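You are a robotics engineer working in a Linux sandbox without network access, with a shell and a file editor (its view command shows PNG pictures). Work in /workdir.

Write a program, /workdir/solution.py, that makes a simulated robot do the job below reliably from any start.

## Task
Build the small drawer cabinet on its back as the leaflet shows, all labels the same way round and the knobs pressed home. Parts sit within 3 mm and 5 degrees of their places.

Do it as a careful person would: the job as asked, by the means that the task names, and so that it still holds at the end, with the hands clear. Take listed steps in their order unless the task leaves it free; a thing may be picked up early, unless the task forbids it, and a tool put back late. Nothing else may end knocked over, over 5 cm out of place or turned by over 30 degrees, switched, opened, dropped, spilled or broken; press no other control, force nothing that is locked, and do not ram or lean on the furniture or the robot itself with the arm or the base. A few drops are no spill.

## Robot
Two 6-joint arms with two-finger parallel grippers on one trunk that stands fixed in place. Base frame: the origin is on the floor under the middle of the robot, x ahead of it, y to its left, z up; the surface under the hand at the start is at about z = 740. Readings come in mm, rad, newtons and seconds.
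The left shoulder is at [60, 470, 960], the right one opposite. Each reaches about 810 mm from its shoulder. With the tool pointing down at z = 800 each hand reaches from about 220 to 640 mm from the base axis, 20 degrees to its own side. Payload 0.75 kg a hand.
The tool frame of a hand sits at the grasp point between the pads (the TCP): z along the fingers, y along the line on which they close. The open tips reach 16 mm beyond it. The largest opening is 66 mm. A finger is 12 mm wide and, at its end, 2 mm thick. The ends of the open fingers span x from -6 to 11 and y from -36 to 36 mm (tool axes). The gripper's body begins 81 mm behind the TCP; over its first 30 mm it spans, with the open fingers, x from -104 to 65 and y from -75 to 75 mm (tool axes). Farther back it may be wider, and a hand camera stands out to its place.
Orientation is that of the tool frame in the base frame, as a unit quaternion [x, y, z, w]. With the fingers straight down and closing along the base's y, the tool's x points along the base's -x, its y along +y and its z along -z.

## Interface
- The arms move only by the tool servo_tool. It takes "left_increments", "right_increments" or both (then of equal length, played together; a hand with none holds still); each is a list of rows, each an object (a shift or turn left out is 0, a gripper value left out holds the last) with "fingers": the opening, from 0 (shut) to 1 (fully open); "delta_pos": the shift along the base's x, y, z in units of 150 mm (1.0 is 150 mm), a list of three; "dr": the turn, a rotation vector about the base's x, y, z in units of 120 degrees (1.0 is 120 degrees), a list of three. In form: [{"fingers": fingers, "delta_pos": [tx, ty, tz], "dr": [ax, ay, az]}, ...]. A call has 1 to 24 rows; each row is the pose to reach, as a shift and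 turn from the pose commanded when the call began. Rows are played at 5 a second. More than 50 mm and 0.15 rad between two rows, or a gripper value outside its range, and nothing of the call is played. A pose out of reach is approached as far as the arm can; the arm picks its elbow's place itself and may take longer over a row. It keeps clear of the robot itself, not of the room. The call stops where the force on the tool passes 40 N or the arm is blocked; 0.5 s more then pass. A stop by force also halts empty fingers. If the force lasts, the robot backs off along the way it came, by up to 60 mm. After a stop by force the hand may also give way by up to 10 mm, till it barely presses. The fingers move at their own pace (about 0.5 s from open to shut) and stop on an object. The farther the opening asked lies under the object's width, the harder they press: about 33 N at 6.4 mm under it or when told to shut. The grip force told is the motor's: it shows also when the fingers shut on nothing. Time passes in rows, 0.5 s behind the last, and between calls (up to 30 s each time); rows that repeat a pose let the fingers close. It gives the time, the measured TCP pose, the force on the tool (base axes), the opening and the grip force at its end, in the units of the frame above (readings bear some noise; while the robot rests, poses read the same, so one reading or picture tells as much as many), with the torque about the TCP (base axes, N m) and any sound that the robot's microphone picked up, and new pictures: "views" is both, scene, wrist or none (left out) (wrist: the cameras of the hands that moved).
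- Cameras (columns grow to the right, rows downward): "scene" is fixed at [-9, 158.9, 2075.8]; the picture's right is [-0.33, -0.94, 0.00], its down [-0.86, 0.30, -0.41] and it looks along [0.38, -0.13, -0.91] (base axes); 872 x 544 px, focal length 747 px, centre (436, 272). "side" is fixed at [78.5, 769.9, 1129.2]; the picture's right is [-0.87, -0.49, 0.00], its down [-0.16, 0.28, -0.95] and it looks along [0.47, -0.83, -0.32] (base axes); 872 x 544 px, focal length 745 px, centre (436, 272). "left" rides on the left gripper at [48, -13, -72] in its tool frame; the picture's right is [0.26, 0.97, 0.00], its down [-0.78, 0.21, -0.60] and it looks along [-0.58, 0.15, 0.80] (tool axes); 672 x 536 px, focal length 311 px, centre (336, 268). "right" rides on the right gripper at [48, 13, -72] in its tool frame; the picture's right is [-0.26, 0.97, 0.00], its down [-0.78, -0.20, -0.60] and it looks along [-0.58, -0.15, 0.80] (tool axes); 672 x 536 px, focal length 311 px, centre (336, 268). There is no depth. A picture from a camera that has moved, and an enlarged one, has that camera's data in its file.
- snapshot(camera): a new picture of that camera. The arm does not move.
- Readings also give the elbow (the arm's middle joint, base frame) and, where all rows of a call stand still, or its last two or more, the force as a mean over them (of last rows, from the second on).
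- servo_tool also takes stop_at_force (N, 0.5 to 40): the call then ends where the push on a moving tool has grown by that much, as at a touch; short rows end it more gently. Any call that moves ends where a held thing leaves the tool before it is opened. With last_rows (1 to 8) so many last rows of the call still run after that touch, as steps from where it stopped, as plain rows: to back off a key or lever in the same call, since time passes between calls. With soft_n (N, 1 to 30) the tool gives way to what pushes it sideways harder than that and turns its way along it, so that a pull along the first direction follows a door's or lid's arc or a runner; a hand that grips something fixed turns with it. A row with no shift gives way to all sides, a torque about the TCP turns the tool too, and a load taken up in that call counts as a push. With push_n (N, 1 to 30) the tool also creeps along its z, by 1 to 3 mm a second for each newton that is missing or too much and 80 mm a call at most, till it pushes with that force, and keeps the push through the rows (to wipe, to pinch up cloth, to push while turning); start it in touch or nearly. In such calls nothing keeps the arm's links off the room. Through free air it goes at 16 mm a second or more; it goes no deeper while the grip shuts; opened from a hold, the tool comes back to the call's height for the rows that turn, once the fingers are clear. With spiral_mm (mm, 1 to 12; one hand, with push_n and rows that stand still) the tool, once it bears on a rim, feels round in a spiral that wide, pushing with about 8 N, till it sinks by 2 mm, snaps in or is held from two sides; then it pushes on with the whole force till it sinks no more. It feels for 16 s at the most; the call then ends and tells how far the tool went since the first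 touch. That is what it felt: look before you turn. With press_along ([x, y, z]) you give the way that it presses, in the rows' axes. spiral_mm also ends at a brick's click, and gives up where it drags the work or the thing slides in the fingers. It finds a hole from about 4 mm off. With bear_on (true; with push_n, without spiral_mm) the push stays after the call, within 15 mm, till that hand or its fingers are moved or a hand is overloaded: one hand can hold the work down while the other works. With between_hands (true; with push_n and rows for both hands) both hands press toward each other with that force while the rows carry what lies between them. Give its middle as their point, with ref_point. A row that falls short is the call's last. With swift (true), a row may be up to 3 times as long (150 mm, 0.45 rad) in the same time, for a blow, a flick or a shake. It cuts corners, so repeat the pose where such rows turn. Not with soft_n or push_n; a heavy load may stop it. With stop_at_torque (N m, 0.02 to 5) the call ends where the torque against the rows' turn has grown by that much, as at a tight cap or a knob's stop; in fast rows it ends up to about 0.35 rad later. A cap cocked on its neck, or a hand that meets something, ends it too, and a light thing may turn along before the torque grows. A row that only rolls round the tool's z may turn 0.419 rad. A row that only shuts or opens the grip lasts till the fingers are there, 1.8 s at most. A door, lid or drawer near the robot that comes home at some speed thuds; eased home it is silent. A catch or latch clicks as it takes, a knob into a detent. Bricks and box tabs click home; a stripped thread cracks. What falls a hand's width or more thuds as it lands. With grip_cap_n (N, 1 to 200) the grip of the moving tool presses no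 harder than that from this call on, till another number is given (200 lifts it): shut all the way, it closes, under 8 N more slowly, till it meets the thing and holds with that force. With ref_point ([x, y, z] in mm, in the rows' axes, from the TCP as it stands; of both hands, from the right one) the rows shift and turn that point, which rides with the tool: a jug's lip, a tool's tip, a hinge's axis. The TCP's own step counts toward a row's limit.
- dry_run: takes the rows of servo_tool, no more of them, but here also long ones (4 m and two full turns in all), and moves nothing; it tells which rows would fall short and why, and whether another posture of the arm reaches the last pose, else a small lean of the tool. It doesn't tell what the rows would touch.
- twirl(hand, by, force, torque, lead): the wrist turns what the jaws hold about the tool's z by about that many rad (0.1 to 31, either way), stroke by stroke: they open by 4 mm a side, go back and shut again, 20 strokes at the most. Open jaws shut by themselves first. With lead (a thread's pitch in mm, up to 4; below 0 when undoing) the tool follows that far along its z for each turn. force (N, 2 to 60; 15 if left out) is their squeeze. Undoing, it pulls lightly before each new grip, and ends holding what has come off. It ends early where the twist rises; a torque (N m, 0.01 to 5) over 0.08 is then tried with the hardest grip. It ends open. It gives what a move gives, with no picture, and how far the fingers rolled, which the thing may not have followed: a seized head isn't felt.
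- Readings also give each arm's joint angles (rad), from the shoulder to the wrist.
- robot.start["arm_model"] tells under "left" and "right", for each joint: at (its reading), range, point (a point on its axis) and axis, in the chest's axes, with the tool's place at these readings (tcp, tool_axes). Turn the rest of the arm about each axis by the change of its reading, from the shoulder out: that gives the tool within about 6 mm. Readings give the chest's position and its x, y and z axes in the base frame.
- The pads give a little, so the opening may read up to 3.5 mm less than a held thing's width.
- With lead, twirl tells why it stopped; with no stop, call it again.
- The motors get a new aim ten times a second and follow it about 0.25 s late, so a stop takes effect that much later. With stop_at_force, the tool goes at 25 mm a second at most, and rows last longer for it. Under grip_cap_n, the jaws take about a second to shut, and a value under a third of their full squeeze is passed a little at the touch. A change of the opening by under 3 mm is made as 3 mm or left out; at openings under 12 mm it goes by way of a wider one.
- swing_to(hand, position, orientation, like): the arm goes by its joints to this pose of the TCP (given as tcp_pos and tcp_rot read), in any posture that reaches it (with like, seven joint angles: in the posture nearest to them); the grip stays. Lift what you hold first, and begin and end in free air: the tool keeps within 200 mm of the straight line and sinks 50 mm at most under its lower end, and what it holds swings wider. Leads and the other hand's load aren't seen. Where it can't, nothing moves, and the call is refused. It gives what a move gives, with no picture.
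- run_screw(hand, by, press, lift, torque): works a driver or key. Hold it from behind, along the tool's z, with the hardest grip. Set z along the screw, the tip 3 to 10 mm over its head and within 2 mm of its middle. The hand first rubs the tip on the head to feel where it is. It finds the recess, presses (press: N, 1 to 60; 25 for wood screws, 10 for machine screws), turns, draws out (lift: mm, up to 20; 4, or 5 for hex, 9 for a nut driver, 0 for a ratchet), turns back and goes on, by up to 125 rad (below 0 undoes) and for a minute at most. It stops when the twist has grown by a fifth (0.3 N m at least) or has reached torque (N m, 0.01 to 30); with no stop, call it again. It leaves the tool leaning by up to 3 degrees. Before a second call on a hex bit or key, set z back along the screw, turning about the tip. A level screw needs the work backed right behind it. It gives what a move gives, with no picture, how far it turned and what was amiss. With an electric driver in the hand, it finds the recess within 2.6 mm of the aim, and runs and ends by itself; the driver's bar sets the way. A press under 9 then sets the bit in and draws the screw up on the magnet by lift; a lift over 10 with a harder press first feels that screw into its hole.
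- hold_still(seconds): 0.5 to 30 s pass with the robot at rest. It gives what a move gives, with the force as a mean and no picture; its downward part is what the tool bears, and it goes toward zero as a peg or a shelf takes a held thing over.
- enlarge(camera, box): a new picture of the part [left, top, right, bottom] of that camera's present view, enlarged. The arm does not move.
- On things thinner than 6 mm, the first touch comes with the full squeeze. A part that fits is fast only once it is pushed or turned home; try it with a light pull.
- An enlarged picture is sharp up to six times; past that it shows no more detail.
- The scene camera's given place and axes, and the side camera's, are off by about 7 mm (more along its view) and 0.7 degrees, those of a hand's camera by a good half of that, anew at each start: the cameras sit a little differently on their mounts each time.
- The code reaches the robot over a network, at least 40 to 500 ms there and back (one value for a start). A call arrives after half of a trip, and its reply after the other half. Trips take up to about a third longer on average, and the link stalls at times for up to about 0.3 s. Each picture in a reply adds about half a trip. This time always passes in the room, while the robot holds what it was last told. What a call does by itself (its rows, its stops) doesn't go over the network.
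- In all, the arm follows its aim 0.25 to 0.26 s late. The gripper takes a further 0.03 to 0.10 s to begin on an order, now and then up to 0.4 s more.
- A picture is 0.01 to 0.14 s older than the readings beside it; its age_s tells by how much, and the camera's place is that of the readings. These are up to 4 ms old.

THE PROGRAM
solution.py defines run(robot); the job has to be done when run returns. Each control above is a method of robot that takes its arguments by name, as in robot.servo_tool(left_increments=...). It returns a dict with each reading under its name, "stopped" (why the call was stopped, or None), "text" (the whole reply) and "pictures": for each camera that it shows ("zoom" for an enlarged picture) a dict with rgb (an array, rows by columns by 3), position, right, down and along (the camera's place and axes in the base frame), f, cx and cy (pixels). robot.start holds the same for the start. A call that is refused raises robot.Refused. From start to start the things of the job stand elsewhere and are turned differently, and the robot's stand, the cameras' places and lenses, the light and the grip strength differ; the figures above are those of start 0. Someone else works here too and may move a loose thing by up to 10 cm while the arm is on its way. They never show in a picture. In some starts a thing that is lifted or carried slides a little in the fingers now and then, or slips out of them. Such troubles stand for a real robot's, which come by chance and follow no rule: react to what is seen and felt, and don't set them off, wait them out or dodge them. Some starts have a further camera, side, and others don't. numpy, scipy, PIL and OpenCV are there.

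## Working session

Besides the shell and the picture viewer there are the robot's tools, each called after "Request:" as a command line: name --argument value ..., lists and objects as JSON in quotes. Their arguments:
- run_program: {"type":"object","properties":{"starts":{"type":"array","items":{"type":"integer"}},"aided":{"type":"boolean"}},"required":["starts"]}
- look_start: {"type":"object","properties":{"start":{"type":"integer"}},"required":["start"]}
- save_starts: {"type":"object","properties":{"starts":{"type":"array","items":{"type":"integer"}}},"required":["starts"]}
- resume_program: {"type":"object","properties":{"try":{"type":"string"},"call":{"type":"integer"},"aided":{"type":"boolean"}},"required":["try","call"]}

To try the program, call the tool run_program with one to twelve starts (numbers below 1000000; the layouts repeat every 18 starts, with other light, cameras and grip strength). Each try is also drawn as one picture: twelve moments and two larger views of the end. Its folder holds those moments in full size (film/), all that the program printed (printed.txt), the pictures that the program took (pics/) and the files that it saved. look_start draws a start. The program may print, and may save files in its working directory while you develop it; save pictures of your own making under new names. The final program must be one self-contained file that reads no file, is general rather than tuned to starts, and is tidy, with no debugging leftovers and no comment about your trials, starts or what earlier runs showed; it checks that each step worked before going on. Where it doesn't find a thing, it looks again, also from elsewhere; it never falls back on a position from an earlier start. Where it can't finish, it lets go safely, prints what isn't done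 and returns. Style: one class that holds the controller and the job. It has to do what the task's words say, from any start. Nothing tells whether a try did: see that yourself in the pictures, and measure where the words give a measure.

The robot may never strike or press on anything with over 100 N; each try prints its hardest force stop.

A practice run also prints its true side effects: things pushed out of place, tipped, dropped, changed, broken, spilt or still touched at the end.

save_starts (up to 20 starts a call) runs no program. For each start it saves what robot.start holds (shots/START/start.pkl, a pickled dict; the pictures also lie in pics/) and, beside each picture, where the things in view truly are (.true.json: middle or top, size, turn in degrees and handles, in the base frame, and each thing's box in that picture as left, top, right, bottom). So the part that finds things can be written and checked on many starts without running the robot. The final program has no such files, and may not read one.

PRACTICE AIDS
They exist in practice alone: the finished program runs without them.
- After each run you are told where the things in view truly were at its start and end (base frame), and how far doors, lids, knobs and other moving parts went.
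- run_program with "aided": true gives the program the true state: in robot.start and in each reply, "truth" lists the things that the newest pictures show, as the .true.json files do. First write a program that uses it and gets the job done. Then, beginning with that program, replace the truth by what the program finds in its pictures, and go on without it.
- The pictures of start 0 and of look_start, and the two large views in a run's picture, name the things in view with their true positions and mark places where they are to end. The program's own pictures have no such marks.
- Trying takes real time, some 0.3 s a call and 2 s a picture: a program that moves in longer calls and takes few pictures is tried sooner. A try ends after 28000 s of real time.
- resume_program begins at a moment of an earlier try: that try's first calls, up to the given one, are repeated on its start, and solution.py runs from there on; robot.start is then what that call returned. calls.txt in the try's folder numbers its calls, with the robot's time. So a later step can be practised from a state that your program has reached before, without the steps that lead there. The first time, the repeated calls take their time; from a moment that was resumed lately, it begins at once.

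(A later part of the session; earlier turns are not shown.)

```bash
cd /workdir && cat p/c_arm.py
```

```text
class CabinetBuilder:
    """The controller of both arms, and the job."""

    def __init__(self, robot):
        self.robot = robot
        self.random = np.random.default_rng(0)
        self.left, self.right = self.arms = [self.make_arm(name) for name in ("left", "right")]
        self.things = []
        self.room = np.concatenate([ROBOT_BODY, WALL, boxes((180, 1000, -900, 900, 700, TABLE))])
        self.unexplored = boxes((180, 1000, -900, 900, TABLE, TABLE + 125), (580, 1000, -900, 900, TABLE, 1100))
        self.board = self.rack = self.tray = self.table_edge = self.site = None
        self.done, self.moves, self.snapped = [], Counter(), False
        self.sightings, self.album = [], []
        self.read(robot.start)
        for arm in self.arms:
            picture = robot.start["pictures"][arm.name]
            arm.aim, arm.sent = arm.q, self.order(arm, arm.q)
            arm.mount = arm.told_mount = inv(arm.tool.local) @ self.camera_pose(picture)
            arm.lens, arm.frame = self.lens(picture), np.array(picture["rgb"].shape[1::-1])

    # ------------------------------------------------------------------------ frames

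    @staticmethod
    def node(local, parent=None, **more):
        return Record(local=local, parent=parent, **more)

    def world(self, node, view=None):
        """The node's pose in the base frame: now, or with the hands where they were in a view."""
        if node.parent is not None:
            return self.world(node.parent, view) @ node.local
        hand = next((arm.name for arm in self.arms if arm.tool is node), None)
        return view.hands[hand] if view and hand else node.local

    def attach(self, node, parent):
        T = self.world(node)
        node.local, node.parent = T if parent is None else inv(self.world(parent)) @ T, parent

    def rides_on(self, node, carrier):
        return node is not None and (node is carrier or self.rides_on(node.parent, carrier))

    def add_thing(self, name, shape, T):
        self.things.append(self.node(T, name=name, shape=shape))
        return self.things[-1]

    def named(self, name):
        return next((t for t in self.things if t.name == name), None)

    # ------------------------------------------------------------------------ kinematics
    # Joint angles q are the true ones: the motors' readings plus the calibrated offsets.

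    def make_arm(self, name):
        model, chest = self.robot.start["arm_model"][name], np.array(self.robot.start["chest position"])
        angles, axes, points, limits = (np.array(model[k], float)[JOINTS] for k in ("at", "axis", "point", "range"))
        arm = Record(name=name, axes=axes / norm(axes)[:, None], points=points + chest, limits=limits,
                     offsets=np.zeros(6), base=np.eye(4), tool=self.node(np.eye(4)), held=None, grip=None,
                     sag=np.zeros(6), slack=np.zeros(6), in_step=False, fingers=FULL_OPENING, tips_sighting=None)
        links = self.links(arm, -angles)
        # With all angles at zero the arm stands straight up, every axis along one of the base's.
        arm.zero = links[5] @ pose(np.transpose(model["tool_axes"]), model["tcp"] + chest)
        arm.axes = np.round([L[:3, :3] @ a for L, a in zip(links, arm.axes)])
        arm.points = np.array([apply(L, p)[0] for L, p in zip(links, arm.points)])
        arm.points[:, 1], arm.points[3:, 0] = arm.points[0, 1], arm.points[2, 0]
        arm.zero = pose(np.round(arm.zero[:3, :3]), (*arm.points[5, :2], arm.zero[2, 3]))
        arm.shoulder = arm.points[1]
        arm.limbs = pose(place=arm.shoulder) @ boxes((-35, 45, -45, 45, 80, 320), (25, 95, -40, 40, 270, 610))
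        return arm

    @staticmethod
    def links(arm, q):
        T, links = np.eye(4), []
        for k in range(6):
            axes = spin(q[..., k, None] * arm.axes[k])
            T = T @ pose(axes, arm.points[k] - axes @ arm.points[k])
            links.append(T)
        return links

    def forward(self, arm, q):
        return self.links(arm, q)[5] @ arm.zero

    def inverse(self, arm, T):
        """The angles for a pose, elbow up and wrist bent down."""
        motion = T @ inv(arm.zero)
        upper, fore = arm.points[2] - arm.shoulder, arm.points[4] - arm.points[2]
        wrist = apply(motion, arm.points[4])[..., 0, :] - arm.shoulder
        a, b, lean = norm(upper), norm(fore), np.arctan2(upper[0], upper[2])
        bend = np.arccos(np.clip((norm(wrist) ** 2 - a * a - b * b) / (2 * a * b), -1, 1))
        q = np.zeros(T.shape[:-2] + (6,))
        q[..., 0] = arm.axes[0, 2] * np.arctan2(wrist[..., 1], wrist[..., 0])
        q[..., 1] = (np.arctan2(norm(wrist[..., :2]), wrist[..., 2]) - lean
                     - np.arctan2(b * np.sin(bend), a + b * np.cos(bend)))
        q[..., 2] = bend + lean - np.arctan2(fore[0], fore[2])
        basis = np.column_stack([arm.axes[3], arm.axes[4], np.cross(arm.axes[3], arm.axes[4])])
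        M = basis.T @ (inv(self.links(arm, q)[2]) @ motion)[..., :3, :3] @ basis
        q[..., 3] = np.arctan2(M[..., 1, 0], -M[..., 2, 0])
        q[..., 4] = np.arctan2(np.hypot(M[..., 1, 0], M[..., 2, 0]), M[..., 0, 0])
        q[..., 5] = np.arctan2(M[..., 0, 1], M[..., 0, 2]) * np.sign(arm.axes[3] @ arm.axes[5])
        return q

    def angles(self, arm, T):
        return self.inverse(arm, inv(arm.base) @ T)

    def tool_at(self, arm, q):
        return arm.base @ self.forward(arm, q)

    @staticmethod
    def ease(arm, q):
        """Above 0 where the arm can take up these angles; 1 where it has plenty of room."""
        q = q - arm.offsets
        low, high = arm.limits[:, 0] + 0.07, arm.limits[:, 1] - 0.07
        low[[0, 2, 3, 4]], high[[0, 2, 3]] = (-1.0, 0.52, -2.0, 0.2), (1.9, 2.6, 2.0)
        return np.minimum((np.minimum(q - low, high - q) / (0.3, 0.3, 0.5, 0.3, 0.3, 0.3)).min(-1), 1)

    def ease_along(self, arm, qs):
        """The least ease along each list of angles; none where a joint would have to wrap round."""
        return np.where(abs(np.diff(qs, axis=-2)).max((-1, -2)) < 2, self.ease(arm, qs).min(-1), -1)

    def other(self, arm):
        return self.left if arm is self.right else self.right

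    # ------------------------------------------------------------------------ keeping clear

    @staticmethod
    def hand_boxes(opening):
        finger = FINGER + np.array([0, 0, 1, 1, 0, 0]) * opening / 2
        return np.concatenate([boxes(*finger, *finger * (1, 1, -1, -1, 1, 1)), PALM])

    def arm_boxes(self, arm, q, opening=None, load=None):
        links = self.links(arm, q)
        hand = self.hand_boxes(arm.opening if opening is None else opening)
        hand = hand if load is None else np.concatenate([hand, load])
        limbs = np.stack([links[1] @ arm.limbs[0], links[3] @ arm.limbs[1]], -3)
        return arm.base @ np.concatenate([(links[5] @ arm.zero)[..., None, :, :] @ hand, limbs], -3)

    def obstacles(self, arm=None, skip=()):
        some = [self.room, self.unexplored]
        some += [self.world(t) @ t.shape.hull for t in self.things
                 if not any(t is s for s in skip) and not (arm and t is arm.held)]
        if arm:
            some.append(self.arm_boxes(self.other(arm), self.other(arm).q))
        return np.concatenate(some)

    @staticmethod
    def load(arm):
        return arm.held.local @ arm.held.shape.hull if arm.held else None

    def clearance(self, arm, qs):
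        return gap(self.arm_boxes(arm, qs, load=self.load(arm)), self.obstacles(arm))

    # ------------------------------------------------------------------------ moving

    def read(self, reply):
        self.snapped |= "snap" in (reply.get("heard") or "")
        for arm in self.arms:
            told = pose(Rotation.from_quat(reply[arm.name + "_tcp_rot"]).as_matrix(), reply[arm.name + "_tcp_pos"])
            arm.q = self.inverse(arm, told) + arm.offsets
            arm.tool.local = self.tool_at(arm, arm.q)
            arm.opening = reply[arm.name + "_opening"]
        return reply

    def order(self, arm, q):
        """What to tell the motors so that they come to these angles, against sag and friction."""
        wrist = apply(self.links(arm, q)[2], arm.points[4])[0] - arm.shoulder
        load = np.array([1, norm(wrist[:2])])
        return q - arm.offsets + arm.sag + load @ SAG + load @ FRICTION * arm.slack

    def resync(self, arm):
        """Rows count from the commanded pose, which a stop changes; a swing sets it anew."""
        sent = self.order(arm, arm.q)
        T = self.forward(arm, sent)
        try:
            self.read(self.robot.swing_to(hand=arm.name, position=at(T).tolist(),
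                                          orientation=Rotation.from_matrix(T[:3, :3]).as_quat().tolist(),
                                          like=np.insert(sent, 2, 0).tolist()))
        except self.robot.Refused:
            return
        arm.sent, arm.aim, arm.in_step = sent, arm.q, True

    def play(self, arm, path, fingers=None, limit=45.0, **options):
        """Runs through these joint angles, leading each joint by its sag and friction, in rows of limited length."""
        rows = [arm.sent]
        for q in path:
            arm.slack = np.clip(arm.slack + (q - arm.aim) / 0.001, -1, 1)
            arm.aim = q
            sent = self.order(arm, q)
            step = untwist(inv(self.forward(arm, rows[-1])) @ self.forward(arm, sent))
            count = int(max(norm(step[:3]) / limit, norm(step[3:]) / 0.135)) + 1
            rows += list(np.linspace(rows[-1], sent, count + 1)[1:])
        rows = rows[1:]
        if fingers is not None:
            arm.fingers = float(np.clip(fingers, 0, FULL_OPENING))
        for chunk in np.array_split(np.array(rows), -(-len(rows) // 24)):
            origin, poses = self.forward(arm, arm.sent), self.forward(arm, chunk)
            shifts, turns = (at(poses) - at(origin)) / 150, unspin(poses[:, :3, :3] @ origin[:3, :3].T) / np.radians(120)
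            increments = [dict(delta_pos=s.tolist(), dr=t.tolist(), fingers=arm.fingers / FULL_OPENING)
                          for s, t in zip(shifts, turns)]
            reply = self.read(self.robot.servo_tool(**{arm.name + "_increments": increments}, **options))
            arm.sent = chunk[-1]
            if reply["stopped"]:
                arm.sent, arm.aim, arm.slack, arm.in_step = arm.q - arm.offsets, arm.q, np.zeros(6), False
                raise Setback(f"the {arm.name} arm was stopped: {reply['stopped']}")
        return reply

    def learn_sag(self, arm):
        """In free air, what the joints lag by beyond the model is further sag."""
        arm.sag = np.clip(arm.sag + 0.6 * (arm.sent - self.order(arm, arm.q)), -0.02, 0.02)
        arm.aim = arm.q

    def joint_steps(self, arm, stations, stride=32.0):
        path = []
        for a, b in zip(stations, stations[1:]):
            poses = self.forward(arm, np.linspace(a, b, 13))
            steps = untwist(inv(poses[:-1]) @ poses[1:])
            count = int(12 * max(norm(steps[:, :3]).max() / stride, norm(steps[:, 3:]).max() * 280 / stride)) + 1
            path += list(np.linspace(a, b, count + 1)[1:])

    def raised(self, arm, q, height):
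        T = self.tool_at(arm, q)
        inward = (arm.shoulder - at(T)) * (1, 1, 0)
        options = self.angles(arm, pose(place=height * (Z + np.outer((0.2, 0.6, 1.2), inward / norm(inward)))) @ T)
        return next((o for o in options if self.ease(arm, o) > 0), q)

    def route(self, arm, goal):
        """A clear way through joint space, or None."""
        ends = self.clearance(arm, np.array([arm.q, goal]))
        for attempt in range(60 if ends[1] > 0 else 0):
            height = (0, 25, 60, 110, 170)[attempt % 5]
            stations = [arm.q, self.raised(arm, arm.q, height), self.raised(arm, goal, height), goal]
            if attempt >= 5:
                via = (stations[1] + stations[2]) / 2 + self.random.normal(size=6) * (0.3, 0.25, 0.3, 0.2, 0.2, 0.5)
                if self.ease(arm, via) <= 0:
                    continue
                stations.insert(2, via)
            stations = stations if height else stations[:1] + stations[2:-2] + stations[-1:]
            dense = self.joint_steps(arm, stations, 12.0)
            # Little room at either end is put up with only near that end.
            rows = np.maximum(np.arange(len(dense)) - 6, 0)
            need = np.minimum(np.where(rows, max(ends[0], 2) + rows, ends[0]), ends[1] + rows[::-1])
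            need = np.minimum(need - 2, 18 if attempt < 40 else 10)
            if (self.clearance(arm, dense) >= need).all():
                return self.joint_steps(arm, stations)
        return None

    def travel(self, arm, goal, path=None):
        """Goes to these joint angles through free air."""
        if not arm.in_step:
            self.resync(arm)
        if path is None:
            self.make_way(arm, goal[None], 40)
            path = self.route(arm, goal)
        if path is None and not self.other(arm).held and self.park(self.other(arm)):
            path = self.route(arm, goal)
        if path is None:
            raise Setback(f"no clear way for the {arm.name} arm")
        path = list(path)
        if arm.held and len(path) > 2:
            path = [(2 * arm.q + path[0]) / 3] + path[:-1] + [(path[-2] + 2 * goal) / 3, goal]
        self.play(arm, path + [goal] * 2)
        self.learn_sag(arm)

    def rest_angles(self, arm):
        return self.angles(arm, flat(300, arm.shoulder[1] * 0.85, 1010, 0) @ turn(Y, 180))

    def park(self, arm):
        """Takes the arm to its own side, high above the table. Tells whether it had to move."""
        if not arm.in_step:
            self.resync(arm)
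        goal = self.rest_angles(arm)
        path = self.route(arm, goal) if abs(goal - arm.q).max() > 0.1 else None
        if path is not None:
            self.play(arm, path)
        return path is not None

    def make_way(self, arm, qs, distance):
        """Parks the other arm if it is empty and nearer than this to where the arm is going."""
        other = self.other(arm)
        if not other.held and gap(self.arm_boxes(arm, qs, load=self.load(arm)), self.arm_boxes(other, other.q)).min() < distance:
            self.park(other)

    def glide(self, arm, *stations, stride=8.0, free=True, **options):
        """Moves the tool along straight lines through these poses. In touch with something, give free=False."""
        poses = [self.tool_at(arm, arm.aim)]
        for T in stations:
            step = untwist(inv(poses[-1]) @ T)
            count = int(max(norm(step[:3]), 120 * norm(step[3:])) / stride) + 1
            poses += list(between(poses[-1], T, np.arange(1, count + 1) / count))
        path = self.angles(arm, np.array(poses[1:] + poses[-1:]))
        if self.ease(arm, path).min() < min(self.ease(arm, np.array([arm.q, arm.aim])).min() - 0.05, -0.15):
            raise Setback(f"out of the {arm.name} arm's reach")
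        self.make_way(arm, path, 15)
        reply = self.play(arm, path, limit=1.3 * max(stride, 2), **options)
        if free:
            self.learn_sag(arm)
        return reply

    def loaded(self, arm, poses, points, forces):
        """What to aim at so that the soft arm, held at these poses, presses with these forces at these points."""
        q = self.angles(arm, poses)
        torques = [(L[..., :3, :3] @ axis * np.cross(points - apply(L, point)[..., 0, :], forces)).sum(-1)
                   for L, axis, point in zip(arm.base @ np.array(self.links(arm, q)), arm.axes, arm.points)]
        return self.tool_at(arm, q + np.stack(torques, -1) / STIFFNESS)

    def settle(self, arm, T, points=np.zeros((1, 3)), tolerance=0.8, height=1.5):
        """In free air, corrects the tool's pose until these points of its frame are where T puts them."""
        for k in range(6):
            error = apply(arm.tool.local, points) - apply(T, points)
            if norm(error[:, :2]).max() < tolerance + 0.1 * k and abs(error[:, 2]).max() < height:
                return
            if k > 1 and norm(error).max() > 4:
                arm.sag = np.zeros(6)
                raise Setback(f"something is in the {arm.name} hand's way")
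            self.glide(arm, T)

    def set_fingers(self, arm, opening, **options):
        return self.play(arm, [arm.aim] * 3, fingers=opening, **options)
```

```bash
cd /workdir && cat p/d_see.py
```

```text
    # ------------------------------------------------------------------------ pictures

    @staticmethod
    def camera_pose(picture):
        axes = np.column_stack([picture["right"], picture["down"], picture["along"]])
        return pose(spin(unspin(axes)), picture["position"])

    @staticmethod
    def lens(picture):
        return np.array([[picture["f"], 0, picture["cx"] - 0.5], [0, picture["f"], picture["cy"] - 0.5], [0, 0, 1]])

    @staticmethod
    def project(lens, camera, points):
        rays = apply(inv(camera), points) @ lens.T
        return rays[..., :2] / np.maximum(rays[..., 2:], 1.0)

    def shoot(self, arm, points=None):
        """A view from the arm's camera, enlarged around these points if any are given."""
        share = 1.0
        if points is not None:
            pixels = np.clip(self.project(arm.lens, arm.tool.local @ arm.mount, points), 0, arm.frame)
            share = max(((np.ptp(pixels, axis=0) + 30) / arm.frame).max(), 0.25)
        if share < 0.85:
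            size = arm.frame * share
            corner = np.clip((pixels.min(0) + pixels.max(0) - size) / 2, 0, arm.frame - size)
            box = np.r_[corner, corner + size].astype(int).tolist()
            picture = self.robot.enlarge(camera=arm.name, box=box)["pictures"]["zoom"]
        else:
            picture = self.robot.snapshot(camera=arm.name)["pictures"][arm.name]
        told = self.inverse(arm, self.camera_pose(picture) @ inv(arm.told_mount))
        arm.q = told + arm.offsets
        arm.tool.local = self.tool_at(arm, arm.q)
        lens = self.lens(picture)
        zoom = lens[0, 0] / arm.lens[0, 0]
        rgb = np.asarray(picture["rgb"], np.uint8)
        arms = [np.delete(self.arm_boxes(arm, arm.q), -4, 0), self.arm_boxes(self.other(arm), self.other(arm).q)]
        return self.node(arm.tool.local @ arm.mount, arm=arm, rgb=rgb, lens=lens, zoom=zoom, told=told,
                         hands={a.name: a.tool.local for a in self.arms},
                         smooth=cv2.GaussianBlur(rgb.astype(np.float32), (0, 0), 0.7),
                         screens=grown(np.concatenate(arms), 1.0))

    def look(self, arm, points, azimuths=range(0, 360, 30), elevations=(55, 70, 85), distances=(220, 280),
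             cost=None, share=0.8):
        """Takes the hand's camera to where it sees most of these points, and returns its view."""
        centre = (points.min(0) + points.max(0)) / 2
        azimuth, elevation, distance, roll = grid(azimuths, elevations, distances, range(0, 360, 20))
        cameras = (flat(*centre, azimuth) @ turn(Y, 90 - elevation) @ shift(z=distance)
                   @ turn(X, 180) @ turn(Z, roll) @ turn(X, -19))
        qs = self.angles(arm, cameras @ inv(arm.mount))
        pixels = self.project(arm.lens, cameras, points)
        framed = ((pixels > 12) & (pixels < arm.frame - 12)).all(-1)
        costs = (abs(qs - arm.q) * (1, 1, 1, 0.5, 0.5, 0.25)).sum(1) if cost is None else cost(qs, cameras)
        costs = costs + 3 * (1 - framed.mean(1)) - 0.5 * self.ease(arm, qs)
        options = np.nonzero((self.ease(arm, qs) > 0.05) & (framed.mean(1) >= share))[0]
        options = options[np.argsort(costs[options])][:1500]
        solid = [self.world(t) @ t.shape.solid for t in self.things]
        solid.append(self.arm_boxes(self.other(arm), self.other(arm).q))
        ranked = []
        for some in np.array_split(options, len(options) // 50 + 1):
            if len(ranked) >= 25 or not len(some):
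                break
            for k in some[self.clearance(arm, qs[some]) > 20]:
                screens = np.concatenate(solid + [np.delete(self.arm_boxes(arm, qs[k]), -4, 0)])
                seen = (framed[k] & ~hidden(at(cameras[k]), points, screens)).mean()
                if seen >= share:
                    ranked.append((costs[k] - 3 * seen, k))
        for _, k in sorted(ranked)[:3]:
            path = self.route(arm, qs[k])
            if path is not None:
                self.travel(arm, qs[k], path)
                return self.shoot(arm)
        return None

    # ------------------------------------------------------------------------ fitting edges

    def edge_samples(self, view, thing, screens, width):
        """Searches the picture across each visible bit of the thing's edges."""
        camera, shape, T = self.world(view), thing.shape, self.world(thing, view)
        shape = knob_outline(at(inv(T) @ camera)) if shape is KNOB else shape
        points = apply(T, shape.points)
        pixels = self.project(view.lens, camera, points)
        keep = np.nonzero(((pixels > 3) & (pixels < np.array(view.rgb.shape[1::-1]) - 4)).all(1))[0]
        keep = keep[~hidden(at(camera), points[keep], screens)]
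        if not len(keep):
            return None
        points, pixels = points[keep], pixels[keep]
        along, bright = (self.project(view.lens, camera, points + 0.1 * d[keep] @ T[:3, :3].T) - pixels
                         for d in (shape.along, shape.bright))
        along /= norm(along)[:, None] + 1e-12
        across = along[:, ::-1] * (1, -1)
        sign = np.sign((bright * across).sum(1))[:, None]
        steps = np.arange(-width - 1, width + 2)
        profile = 0
        for aside in (-1.5, 0, 1.5):
            line = (pixels[:, None] + steps[:, None] * across[:, None] + aside * along[:, None]).astype(np.float32)
            profile = profile + cv2.remap(view.smooth, line, None, cv2.INTER_LINEAR, borderMode=cv2.BORDER_REPLICATE)
        slope = (profile[:, 2:] - profile[:, :-2]) / 6
        slope = np.where(sign != 0, np.maximum(slope.mean(2) * sign, 0), np.sqrt((slope ** 2).mean(2)))
        before, after = np.roll(slope, 1, 1), np.roll(slope, -1, 1)
        peak = (slope >= before) & (slope > after) & (slope > 2.5)
        peak[:, [0, -1]] = False
        place = steps[1:-1] + peak * 0.5 * (before - after) / np.minimum(before - 2 * slope + after, -1e-6)
        index = np.arange(2 * width + 1)
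        lower = np.maximum.accumulate(np.where(peak, index, -999), 1)
        upper = np.minimum.accumulate(np.where(peak, index, 999)[:, ::-1], 1)[:, ::-1]
        nearest = np.clip(np.where(index - lower <= upper - index, lower, upper), 0, 2 * width)
        local = apply(inv(camera), points)
        pull = np.c_[across, -(across * local[:, :2]).sum(1) / local[:, 2]] * view.lens[0, 0] / local[:, 2:]
        return Record(view=view, thing=thing, index=keep, points=points, pull=pull @ camera[:3, :3].T,
                      place=np.take_along_axis(place, nearest, 1),
                      weight=np.take_along_axis(peak * slope / (slope + 10), nearest, 1))

    def fit(self, views, things, free, rounds=NEAR, hiding=None):
        """Moves the free nodes, given with their freedoms, until the things' edges match the views.

        Leaves in each thing the share of its visible edges that match, and returns the information matrix.
        """
        priors = [node.local for node, _ in free]
        sigma = np.concatenate([s for _, s in free])
        stiffness = np.diag(sigma ** -2.0)
        everything = {id(t): t for t in [*(self.things if hiding is None else hiding), *things]}.values()
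        for thing in things:
            thing.match, thing.shown = 0.0, 0
        for width, guesses, spread, tolerances in rounds:
            found = []
            for view in views:
                screens = np.concatenate([self.world(t, view) @ t.shape.solid for t in everything] + [view.screens])
                found += [s for s in (self.edge_samples(view, t, screens, width) for t in things) if s]
            if not found:
                return stiffness
            J = np.vstack([np.hstack([
                (self.rides_on(s.thing, node) - self.rides_on(s.view, node))
                * np.hstack([s.pull @ T[:3, :3], np.cross(s.points - at(T), s.pull) @ T[:3, :3]])
                for node, T in ((n, self.world(n, s.view)) for n, _ in free)]) for s in found])
            place, weight = np.vstack([s.place for s in found]), np.vstack([s.weight for s in found])
            prior = np.concatenate([untwist(inv(node.local) @ p) for (node, _), p in zip(free, priors)])
            x = self.random.normal(size=(guesses, len(sigma))) * sigma * spread * (np.arange(guesses) > 0)[:, None]
            for tolerance in tolerances + (None,):
                moved = x @ J.T
                cell = np.arange(len(J)), np.clip(np.rint(moved).astype(int) + width, 0, 2 * width)
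                miss, strength = place[cell] - moved, weight[cell]
                if tolerance:
                    w = strength * np.maximum(0, 1 - (miss / tolerance) ** 2) ** 2 / (tolerance ** 2 / 4 + 0.25)
                    information = np.array([(J.T * row) @ J for row in w]) + stiffness
                    x = x + np.linalg.solve(information, ((w * miss) @ J + (prior - x) @ stiffness)[..., None])[..., 0]
            agreement = strength * np.maximum(0, 1 - (miss / tolerances[-1]) ** 2)
            best = (agreement.sum(1) - 0.5 * (((x - prior) / sigma) ** 2).sum(1)).argmax()
            for (node, _), six in zip(free, x[best].reshape(-1, 6)):
                node.local = node.local @ twist(six)
        owners = np.concatenate([[id(s.thing)] * len(s.points) for s in found])
        for thing in things:
            hits = agreement[best][owners == id(thing)] > 0.1
            thing.match, thing.shown = hits.sum() / max(len(hits), 1), len(hits)
        return information[best]

    # ------------------------------------------------------------------------ searching

    def veiled(self, view, image, screens):
        """The image with what these boxes cover marked as unknown."""
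        height, width = image.shape[:2]
        v, u = grid(np.arange(0, height, 4) + 1.5, np.arange(0, width, 4) + 1.5)
        camera = self.world(view)
        far = apply(camera, 900 * np.c_[u, v, np.ones(len(u))] @ np.linalg.inv(view.lens).T)
        mask = hidden(at(camera), far, screens).reshape(-(-height // 4), -1).repeat(4, 0).repeat(4, 1)
        mask = cv2.dilate(mask[:height, :width].astype(np.uint8), np.ones((5, 5), np.uint8))
        return np.where(mask, np.nan, image).astype(np.float32)

    def brightness(self, view, blur):
        red = cv2.GaussianBlur(view.smooth[..., 0], (0, 0), blur * view.zoom)
        return self.veiled(view, 2.5 * np.log(red + 10), view.screens)

    @staticmethod
    def hues(view):
        red, green, blue = np.log(np.moveaxis(view.smooth, -1, 0) + 5)
        return np.dstack([red - green, blue - green, green])

    def tinted(self, views, name, things=(), blur=1.0):
        """For each view, where it shows this colour (0 to 1). What the robot or these things cover is unknown."""
        images = []
        for view in views:
            hues = self.hues(view) - view.arm.table_hue
            inside = [(np.minimum(hues - bounds[::2], bounds[1::2] - hues) / (0.06, 0.06, 0.15)).min(-1)
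                      for bounds in np.array(TINTS[name], np.float32)]
            image = cv2.GaussianBlur(np.clip(np.max(inside, 0) + 0.5, 0, 1), (0, 0), blur)
            covers = [self.world(t, view) @ t.shape.hull for t in things]
            images.append(self.veiled(view, image, np.concatenate([view.screens] + covers)))
        return images

    def share(self, views, images, points):
        """For each point, the images' mean value, drawn toward zero where few views show it."""
        values = np.array([self.lookup(v, image, pose(place=points), np.zeros(3)[None])[:, 0] for v, image in zip(views, images)])
        return np.nansum(values, 0) / (np.isfinite(values).sum(0) + 0.5)

    def lookup(self, view, image, poses, points):
        """The image's values where the points of each pose appear."""
        cameras = (view.lens @ (inv(self.world(view)) @ poses)[:, :3]).astype(np.float32)
        rays = (cameras.reshape(-1, 4) @ np.c_[points, np.ones(len(points))].T.astype(np.float32))
        rays = rays.reshape(len(poses), 3, -1)
        depth = np.maximum(rays[:, 2], 1)
        return cv2.remap(image, rays[:, 0] / depth, rays[:, 1] / depth, cv2.INTER_NEAREST, borderValue=np.nan)

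    def contrast(self, views, images, poses, pairs):
        """For each pose, how much brighter the first point of each pair is than the second (-1 to 1)."""
        total = np.zeros(len(poses))
        for view, image in zip(views, images):
            for k in range(0, len(poses), 8000):
                values = self.lookup(view, image, poses[k:k + 8000], pairs.reshape(-1, 3))
                total[k:k + 8000] += np.nansum(np.clip(values[:, ::2] - values[:, 1::2], -1, 1), 1)
        return total / len(pairs) / len(views)

    def climb(self, score, T, sigma, rounds=7, count=200):
        """Improves a pose by random steps that shrink."""
        for k in range(rounds):
            steps = self.random.normal(size=(count, 6)) * sigma * 0.7 ** k
            steps[0] = 0
            values = score(T @ twist(steps))
            T = T @ twist(steps[values.argmax()])
        return T, values.max()

    def peaks(self, score, poses, sigma, wanted, **options):
        """The best few distinct poses, improved, with their scores, best first."""
        values, found = score(poses), []
        for _ in range(wanted):
            best = poses[values.argmax()]
            values[(norm(at(poses) - at(best)) < 25) & (norm((poses - best)[:, :3, 0]) < 0.4)] = -np.inf
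            found.append(self.climb(score, best, sigma, **options))
        return sorted(found, key=lambda f: -f[1])
```

```bash
cd /workdir && cat p/e_find.py
```

```text
    # ------------------------------------------------------------------------ calibration

    def search_board(self, view):
        """Poses at which the board may lie in this view, best first."""
        pairs = [((x, s * 92, 12), (x, s * 107, 12)) for x in range(-80, 81, 16) for s in (-1, 1)]
        for y, s in zip(*grid(range(-80, 81, 20), (-1, 1))):
            pairs += [((s * 106, y, 12), (s * 119, y, 12)), ((s * 84, y, 12), (s * GROOVE_X, y, 12))]
        pairs, images = np.array(pairs, float), [self.brightness(view, 2.5)]
        x, y, angle = grid(range(250, 680, 8), range(-280, 220, 8), range(0, 180, 6))
        found = self.peaks(lambda poses: self.contrast([view], images, poses, pairs),
                           flat(x, y, TABLE, angle), freedom(6, 0.04, 8), 4)
        return [T for T, _ in found]

    @staticmethod
    def weights(information):
        spread = 0.25 * np.linalg.inv(information) + np.diag(freedom(0.3, 0.0012) ** 2)
        return np.linalg.inv(np.linalg.cholesky(spread))

    def sight_fingertips(self, arm, views):
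        """Measures the camera's pose against the open fingers, the only things that stay dark in all views."""
        view = self.node(arm.mount, lens=arm.lens, rgb=views[0].rgb, screens=NO_BOXES,
                         smooth=np.percentile([v.smooth for v in views], 80, axis=0).astype(np.float32))
        tips = self.node(np.eye(4), shape=FINGERTIPS)
        information = self.fit([view], [tips], [(view, freedom(4, 0.008, 8))], WIDE)
        if tips.match > 0.6:
            arm.tips_sighting = Record(seen=view.local, weights=self.weights(information))
            if self.solve_calibration() is None:
                arm.tips_sighting = None

    def sight_board(self, arm, view, guesses, rounds):
        """Measures the camera's pose against the board, as one more fact for the calibration."""
        best, kept = None, self.board.local
        for T in guesses:
            self.board.local = T
            camera = view.local
            information = self.fit([view], [self.board], [(view, freedom(8, 0.03))], rounds)
            if self.board.match > 0.6 and self.board.shown > 150 and (best is None or self.board.match > best[0]):
                best = self.board.match, T, inv(T) @ view.local, information
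            view.local = camera
        self.board.local = kept
        if best is None:
            return False
        _, T, seen, information = best
        if not self.sightings:
            self.board.local = flat(*at(T)[:2], TABLE, heading(T[:3, 0]))
        elif T[:3, 0] @ kept[:3, 0] < 0:
            seen = turn(Z, 180) @ seen
        self.sightings.append(Record(arm=arm, told=view.told, seen=seen, weights=self.weights(information)))
        if self.solve_calibration() is None:
            self.sightings.pop()
            return False
        return True

    def solve_calibration(self):
        """Finds each arm's joint offsets, camera mount and base, and the board, from all sightings."""
        sigma = np.tile(np.r_[OFFSET_SPREAD, freedom(2.5, 0.005, 5), freedom(2, 0.004, 3, 0.006)], 2)
        board = self.board.local

        def unpack(x, arm):
            offsets, mount, base = (x[3:] * sigma).reshape(2, 3, 6)[int(arm is self.right)]
            about = pose(place=arm.shoulder)
            return offsets, arm.told_mount @ twist(mount), about @ twist(base) @ inv(about)

        def misfit(x):
            out = [x[3:]]
            for arm in self.arms:
                own = [s for s in self.sightings if s.arm is arm]
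                if own:
                    offsets, mount, base = unpack(x, arm)
                    cameras = base @ self.forward(arm, np.array([s.told for s in own]) + offsets) @ mount
                    seen = board @ flat(x[0], x[1], 0, x[2]) @ np.array([s.seen for s in own])
                    out += [s.weights @ e for s, e in zip(own, untwist(inv(seen) @ cameras))]
                    if arm.tips_sighting:
                        out.append(arm.tips_sighting.weights @ untwist(inv(arm.tips_sighting.seen) @ mount))
            return np.concatenate(out)

        x = least_squares(misfit, np.zeros(39), max_nfev=30).x
        if abs(misfit(x)).max() > 6:
            return None
        self.board.local = board @ flat(x[0], x[1], 0, x[2])
        for arm in self.arms:
            told, aim = arm.q - arm.offsets, arm.aim - arm.offsets
            arm.offsets, arm.mount, arm.base = unpack(x, arm)
            arm.q, arm.aim = told + arm.offsets, aim + arm.offsets
            arm.tool.local = self.tool_at(arm, arm.q)
        return misfit(x)

    def calibrate(self):
        """The arms are degrees off their readings: each looks at the board from many postures."""
        self.board = self.add_thing("board", BOARD, flat(450, -40, TABLE, 0))
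        for arm in self.arms:
            self.park(self.other(arm))
            tried, seen = [], 0
            while seen < 8 and len(tried) < 16:
                points = apply(self.board.local @ shift(z=1), BOARD.points[::8])
                if tried:
                    def cost(qs, cameras):
                        return -3 * norm((qs[:, None] - np.array(tried)) * (2, 1.5, 1, 1, 1, 0.5)).min(1)
                    view = self.look(arm, points, elevations=(45, 60, 75, 88), distances=(220, 270, 330),
                                     cost=cost, share=0.6)
                else:
                    view = self.look(arm, points, elevations=(65, 75), distances=(330,), share=0.6)
                tried.append(arm.q)
                if view and (seen and self.sight_board(arm, view, [self.board.local], WIDE)
                             or self.sight_board(arm, view, self.search_board(view), WIDE)):
                    seen += 1
                    self.album.append(view)
            if seen < 4:
                raise Setback(f"the {arm.name} camera does not find the board")
            self.sight_fingertips(arm, [view for view in self.album if view.arm is arm])
        for view in self.album:
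            q = view.told + view.arm.offsets
            view.local = self.tool_at(view.arm, q) @ view.arm.mount
            view.screens[:len(view.screens) // 2] = grown(np.delete(self.arm_boxes(view.arm, q, FULL_OPENING), -4, 0), 1.0)
        for arm in self.arms:
            self.learn_table_colour(arm, [view for view in self.album if view.arm is arm])

    # ------------------------------------------------------------------------ finding things

    def look_round(self, arm, spots, views, extent=(90, 90, 50)):
        """Adds views of these patches of the table, each from a place not used yet."""
        self.park(self.other(arm))
        for x, y in spots:
            centre = np.array([x, y, TABLE + extent[2]])

            def cost(qs, cameras):
                near = sum(np.maximum(1 - norm(at(cameras) - at(view.local)) / 130, 0) for view in views)
                ways = (at(cameras) - centre) / norm(at(cameras) - centre)[:, None]
                return 0.3 * abs(qs - arm.q).sum(1) + 3 * near - 2 * ways[:, 2]
            patch = centre + np.transpose(grid((-1, 0, 1), (-1, 0, 1), 0)) * extent
            view = self.look(arm, patch, elevations=(50, 62, 75, 88), distances=(260, 310), cost=cost, share=0.65)
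            views += [view] if view else []
        return views

    def find_rack(self, views):
        """Finds the rack by the bright top edges of its panels, and tells the panels apart by their marks."""
        pairs = [((x, y, 98), (x, y + s * 11, 98)) for x, y, s in zip(*grid(range(-80, 81, 20), RACK_SLOTS, (-1, 1)))]
        pairs += [((s * 83, y, 98), (s * 103, y, 98)) for y in RACK_SLOTS for s in (-1, 1)] * 2
        pairs, images = np.array(pairs, float), [self.brightness(view, 2.0) for view in views]
        x, y, angle = grid(range(330, 620, 12), range(80, 420, 5), range(-40, 41, 4))
        found = self.peaks(lambda poses: self.contrast(views, images, poses, pairs),
                           flat(x, y, TABLE, angle), freedom(4, 0.03, 4, 0.001), 3)
        images, wanted = [self.brightness(view, 0.3) for view in views], [SIDE] * 2 + [PLAIN] * 3 + [SLOTTED, UPRIGHT]
        for T, _ in found:
            rack = self.node(T)
            slots = [self.node(shift(y=y, z=RACK_FLOOR), rack, shape=PLAIN) for y in RACK_SLOTS]
            self.fit(views, slots, [(rack, freedom(8, 0.02, 3, 0.005))] + [(v, freedom(1, 0.003)) for v in views[1:]])
            table = []
            for slot in slots:
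                options = {}
                for shape, angle in (PLAIN, 0), (SLOTTED, 0), (UPRIGHT, 0), (SIDE, 0), (SIDE, 180):
                    panel = self.node(self.world(slot) @ turn(Z, angle), shape=shape)
                    self.fit(views, [panel], [(panel, np.array([3, 0.7, 0.7, 0.01, 0.002, 0.005]))],
                             hiding=self.things + [s for s in slots if s is not slot])
                    panel.score = 2 * panel.match + self.contrast(views, images, panel.local[None], shape.marks)[0]
                    options.setdefault(shape.kind, []).append(panel)
                table.append([max(options[shape.kind], key=lambda p: p.score) for shape in wanted])
            rows, columns = linear_sum_assignment([[-panel.score for panel in row] for row in table])
            panels = [table[r][c] for r, c in zip(rows, columns)]
            if min(panel.match for panel in panels) > 0.6:
                self.rack = self.add_thing("rack", RACK, rack.local)
                for panel in panels:
                    self.add_thing(panel.shape.kind, panel.shape, panel.local)
                return True
        return False

    def learn_table_colour(self, arm, views):
        """Round the board, the table is the least red of what the camera sees."""
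        around = apply(self.board.local, BOARD.points[:200] * (1.12, 1.12, 0))
        hues = np.concatenate([self.lookup(view, self.hues(view), np.eye(4)[None], around)[0]
                               [~hidden(at(view.local), around, view.screens)] for view in views])
        hues = hues[np.isfinite(hues).all(1) & hues.any(1)]
        arm.table_hue = np.median(hues[hues[:, 0] < np.percentile(hues[:, 0], 15) + 0.1], 0)

    @staticmethod
    def rim_pairs(half_x, half_y, inset, outset):
        """Pairs of points just inside and outside the edges of a level rectangle."""
        pairs = []
        for (along, a), (across, b) in ((X, half_x), (Y, half_y)), ((Y, half_y), (X, half_x)):
            for k, s in zip(*grid(np.linspace(-a, a, 4 * int(a ** 0.35) + 3)[1::2], (-1, 1))):
                pairs.append((k * along + s * max(b - inset, 0) * across, k * along + s * (b + outset) * across))
        return np.array(pairs)

    def try_drawer(self, shape, T, views, paint, table, others):
        """Fits a drawer to the views from this pose on, and scores how well its edges and colours agree."""
        trial = self.node(T, shape=shape, score=0.0)
        self.fit(views, [trial], [(trial, freedom(4, 0.04))], hiding=others)
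        hits = shown = 0
        for view, painted, bare in zip(views, paint, table):
            own = self.node(trial.local, shape=shape)
            self.fit([view], [own], [(own, freedom(1.5, 0.005))], FINE, others)
            hits, shown = hits + own.match * own.shown, shown + own.shown
            for points, image in (shape.painted, 2 * painted - 1), (shape.bare, -painted - bare):
                seen = ~hidden(at(view.local), apply(own.local, points), own.local @ shape.solid)
                trial.score += 2 * np.nansum(self.lookup(view, image, own.local[None], points)[0, seen])
        trial.match, trial.shown, trial.score = hits / max(shown, 1), shown, trial.score + hits - 0.55 * shown
        return trial

    def find_drawer(self, shape, colour, views, area):
        """Finds the face of the coloured front that is on top, then the way of lying that agrees best."""
        a, others = shape.size[0] / 2, self.things
        veiled = [t for t in others if t.shape.kind in ("drawer", "rack")]
        paint, table = (self.tinted(views, name, veiled) for name in (colour, "table"))
        xs, ys, found = np.arange(area[0], area[1], 5.0), np.arange(area[2], area[3], 5.0), []
        for half_x, half_y, height, faces in [
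                (a, 23.5, 88, [shift(z=88)]),
                (a, 3, 47, [shift(0, s * 23.5, 85) @ turn(X, -90 * s) for s in (-1, 1)]),
                (3, 23.5, 2 * a, [shift(s * a, 0, 85) @ turn(Y, 90 * s) for s in (-1, 1)])]:
            faces = [face @ turn(Z, angle) for face in faces for angle in (0, 180)]
            z, x, y = grid(TABLE + height + np.array([0, TRAY_TOP]), xs, ys)
            votes = self.share(views, paint, np.c_[x, y, z])
            for leaflet in self.loose("leaflet"):
                behind, aside, _ = apply(inv(leaflet.local), np.c_[x, y, z]).T
                votes[(behind > -15) & (abs(aside) < 260)] = 0
            votes = cv2.blur(votes.reshape(-1, len(ys)), (5, 5))
            poses = shift(x, y, z)[np.argsort(-votes, None)[:800], None] @ turn(Z, np.arange(0, 180, 10))
            pairs = self.rim_pairs(half_x, half_y, 5, 9)
            peaks = self.peaks(lambda some: self.contrast(views, paint, some, pairs), poses.reshape(-1, 4, 4),
                               freedom(7, 0.06, 4), 3)
            found += [(score, T, faces) for T, score in peaks]
        top = max(score for score, _, _ in found)
        trials = [(self.try_drawer(shape, T @ inv(face), views, paint, table, others), face, faces)
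                  for score, T, faces in sorted(found, key=lambda f: -f[0])[:4] for face in faces if score >= 0.6 * top]
        if not trials:
            return None
        best, face, faces = max(trials, key=lambda t: t[0].score)
        best, second, *_ = sorted((self.try_drawer(shape, best.local @ face @ inv(f), views, paint, table, others)
                                   for f in faces), key=lambda t: -t.score)
        best.lead = best.score - second.score
        return best

    def find_tray(self, views):
        images = self.tinted(views, "tray", self.things, 2.0)
        pairs = self.rim_pairs(150, 125, 8, 10) + TRAY_TOP * Z
        x, y, angle = grid(range(360, 620, 10), range(-440, -200, 10), range(-15, 16, 5))
        (T, _), = self.peaks(lambda poses: self.contrast(views, images, poses, pairs), flat(x, y, TABLE, angle),
                             freedom(6, 0.03, 0.01, 1e-5), 1)
        tray = self.node(T, shape=TRAY)
        self.fit(views, [tray], [(tray, freedom(5, 0.02, 0.5, 0.001))])
        return tray

    def find_leaflet(self, views):
        images = self.tinted(views, "paper", self.things, 2.0)
        pairs = [((0, y, 8), (0, y, -10)) for y in range(-200, 201, 25)]
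        pairs += [((0, s * 202, z), (0, s * 222, z)) for z in range(10, 200, 20) for s in (-1, 1)]
        pairs = apply(turn(Y, 30), np.reshape(pairs, (-1, 3)))
        x, y, angle = grid(range(520, 800, 8), range(-160, 200, 10), range(-24, 25, 4))
        (T, _), = self.peaks(lambda poses: self.contrast(views, images, poses, pairs.reshape(-1, 2, 3)),
                             flat(x, y, TABLE, angle), freedom(6, 0.03, 0.01, 1e-5), 1)
        leaflet = self.node(T @ turn(Y, 30), shape=LEAFLET)
        self.fit(views, [leaflet], [(leaflet, freedom(4, 0.01))])
        return leaflet

    def find_table_edge(self, views):
        """The x of the table's front edge."""
        xs, ys = np.arange(130.0, 400, 4), np.arange(-300.0, 300, 20)
        images = self.tinted(views, "table", self.things)
        shares = self.share(views, images, np.transpose(grid(xs, ys, TABLE))).reshape(len(xs), -1).mean(1)
        return xs[np.convolve(shares, np.repeat([1, -1], 5), "valid").argmax() + 5] - 2

    def floor(self, places):
        """The height of what a thing would rest on at these places."""
        tray, board = ((abs(apply(inv(t.local), places)[:, :2]) < t.shape.size[:2] / 2).all(1) for t in (self.tray, self.board))
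        return TABLE + TRAY_TOP * tray + board * (CARCASS_TOP if self.done else BOARD_TOP)

    def paleness(self, view, knob=None):
        """An image in which bare wood stands out from the table and the tray; known things but this knob are veiled."""
        hues = self.hues(view) - view.arm.table_hue
        covers = [self.world(t, view) @ t.shape.hull for t in self.things if t.shape is not TRAY and t is not knob]
        return self.veiled(view, hues[..., 2] + 2 * np.minimum(hues[..., 0], 0.3), np.concatenate([view.screens] + covers))

    def knob_likeness(self, view, image, centre):
        """A function that tells for poses near this place how well a knob's outline agrees with the image, or None."""
        across, eye = np.transpose(grid(np.arange(-21, 22, 1.2), np.arange(-21, 22, 1.2))), at(view.local)
        across = across[norm(across) < 21]
        points = centre + across @ np.linalg.svd((centre - eye)[None])[2][1:]
        values = self.lookup(view, image, np.eye(4)[None], points)[0]
        shown = np.isfinite(values)
        if shown[norm(across) < 12].mean() < 0.9 or shown.mean() < 0.65:
            return None
        rays, values = points[shown] - eye, values[shown] - values[shown].mean()
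        low, high, radius = KNOB_SLICES.T.astype(np.float32)[..., None, None]

        def likeness(poses):
            x, y, z = np.moveaxis(apply(inv(poses), eye), -1, 0).astype(np.float32)
            a, b, c = np.moveaxis(rays @ poses[:, :3, :3], -1, 0).astype(np.float32)
            level = a * a + b * b + 1e-3
            nearest = z - c * (x * a + y * b) / level
            beyond = np.maximum(np.maximum(low - nearest, nearest - high), 0)
            away = np.sqrt((x * b - y * a) ** 2 / level + beyond ** 2 * (level / (c * c + 1e-3)))
            mask = np.clip((radius - away)[4 * int(tilt(poses[0]) < 8):].max(0) / 1.2 + 0.5, 0, 1)
            return mask @ values / (norm(mask - mask.mean(1, keepdims=True)) * np.hypot(norm(values), 2.5) + 1e-6)
        return likeness

    def fit_knob(self, views, images, T):
        """Slides and swivels a knob to fit the view that shows it best. Tells its pose, and its likeness in up to three."""
        standing, centre = tilt(T) < 8, apply(T, 16 * Z)[0]
        rest, ways, fits = shift(*-centre) @ T, np.array([at(view.local) - centre for view in views]), []
        x, y, angle = grid(range(-6, 7, 3), range(-6, 7, 3), [0] if standing else range(0, 360, 30))
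        for k in np.argsort(norm(ways) ** 4 / ways[:, 2] ** 3):
            likeness = len(fits) < 3 and self.knob_likeness(views[k], images[k], centre)
            if likeness:
                guesses = fits[0][0] @ shift(x, y)[angle == 0] if fits else shift(*centre) @ flat(x, y, 0, angle)
                fits.append(self.peaks(lambda poses: likeness(poses @ rest), guesses,
                                       freedom(2, 0 if standing else 0.2, 0, 0), 1 if standing or fits else 2, count=40)[0])
        if not fits:
            return T, 0.0
        return fits[0][0] @ rest, sum(score for _, score in fits) / (len(fits) + 0.1 * (len(views) > len(fits) == 1))

    def fit_knob_tilt(self, views, T):
        """A lying knob may be propped on an edge: tells the pose that fits all these views best, and its likeness."""
        centre = apply(T, 18 * Z)[0]
        tests = [test for test in (self.knob_likeness(view, self.paleness(view), centre) for view in views) if test]
        x, y, angle = grid(range(-6, 7, 3), range(-6, 7, 3), range(0, 360, 30))
        best = T, 0.0
        for floor in np.unique(self.floor(centre + CUBE * 6)) if tests else []:
            for rest in knob_resting(np.array([73, 90, 105, 120, 135, 180])):
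                found, likeness = self.peaks(lambda poses: np.mean([test(poses @ rest) for test in tests], 0),
                                             flat(centre[0] + x, centre[1] + y, floor, angle), freedom(2, 0.2, 0, 0), 2, count=40)[0]
                best = max(best, (found @ rest, likeness), key=lambda fit: fit[1])
        return best

    def find_standing_knobs(self, views):
        images = [self.paleness(view) for view in views]
        found = [self.fit_knob(views, images, shift(*hole - 6 * Z)) for hole in apply(self.tray.local, TRAY_HOLES)]
        return [T for T, likeness in found if likeness > 0.5]

    def find_lying_knobs(self, views, area):
        """Poses at which knobs seem to lie, likeliest first."""
        images = [self.paleness(view) for view in views]
        places = np.transpose(grid(np.arange(area[0], area[1], 4.0), np.arange(area[2], area[3], 4.0), TABLE + 12))
        ways, votes, shown = apply(turn(Z, np.arange(0, 360, 45)), X)[:, 0], 0, 0
        for view, image in zip(views, images):
            values = np.vstack([self.lookup(view, image, pose(place=some), np.vstack([3 * ways[::2], 21 * ways]))
                                for some in np.array_split(places, len(places) // 30000 + 1)])
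            rise = values[:, :4].min(1) - np.sort(np.nan_to_num(values[:, 4:], nan=0), 1)[:, -3]
            votes, shown = votes + np.clip(np.nan_to_num(rise), 0, 0.6), shown + np.isfinite(rise)
        votes, found = votes / (shown + 0.7), []
        while len(found) < 8 and votes.max() > 0.15:
            place = places[votes.argmax()]
            found.append(self.fit_knob(views, images, shift(*place[:2], self.floor(place[None])[0]) @ KNOB_LYING))
            votes[norm(places[:, :2] - place[:2]) < 28] = 0
        return [T for T, likeness in sorted(found, key=lambda f: -f[1]) if likeness > 0.55]
```

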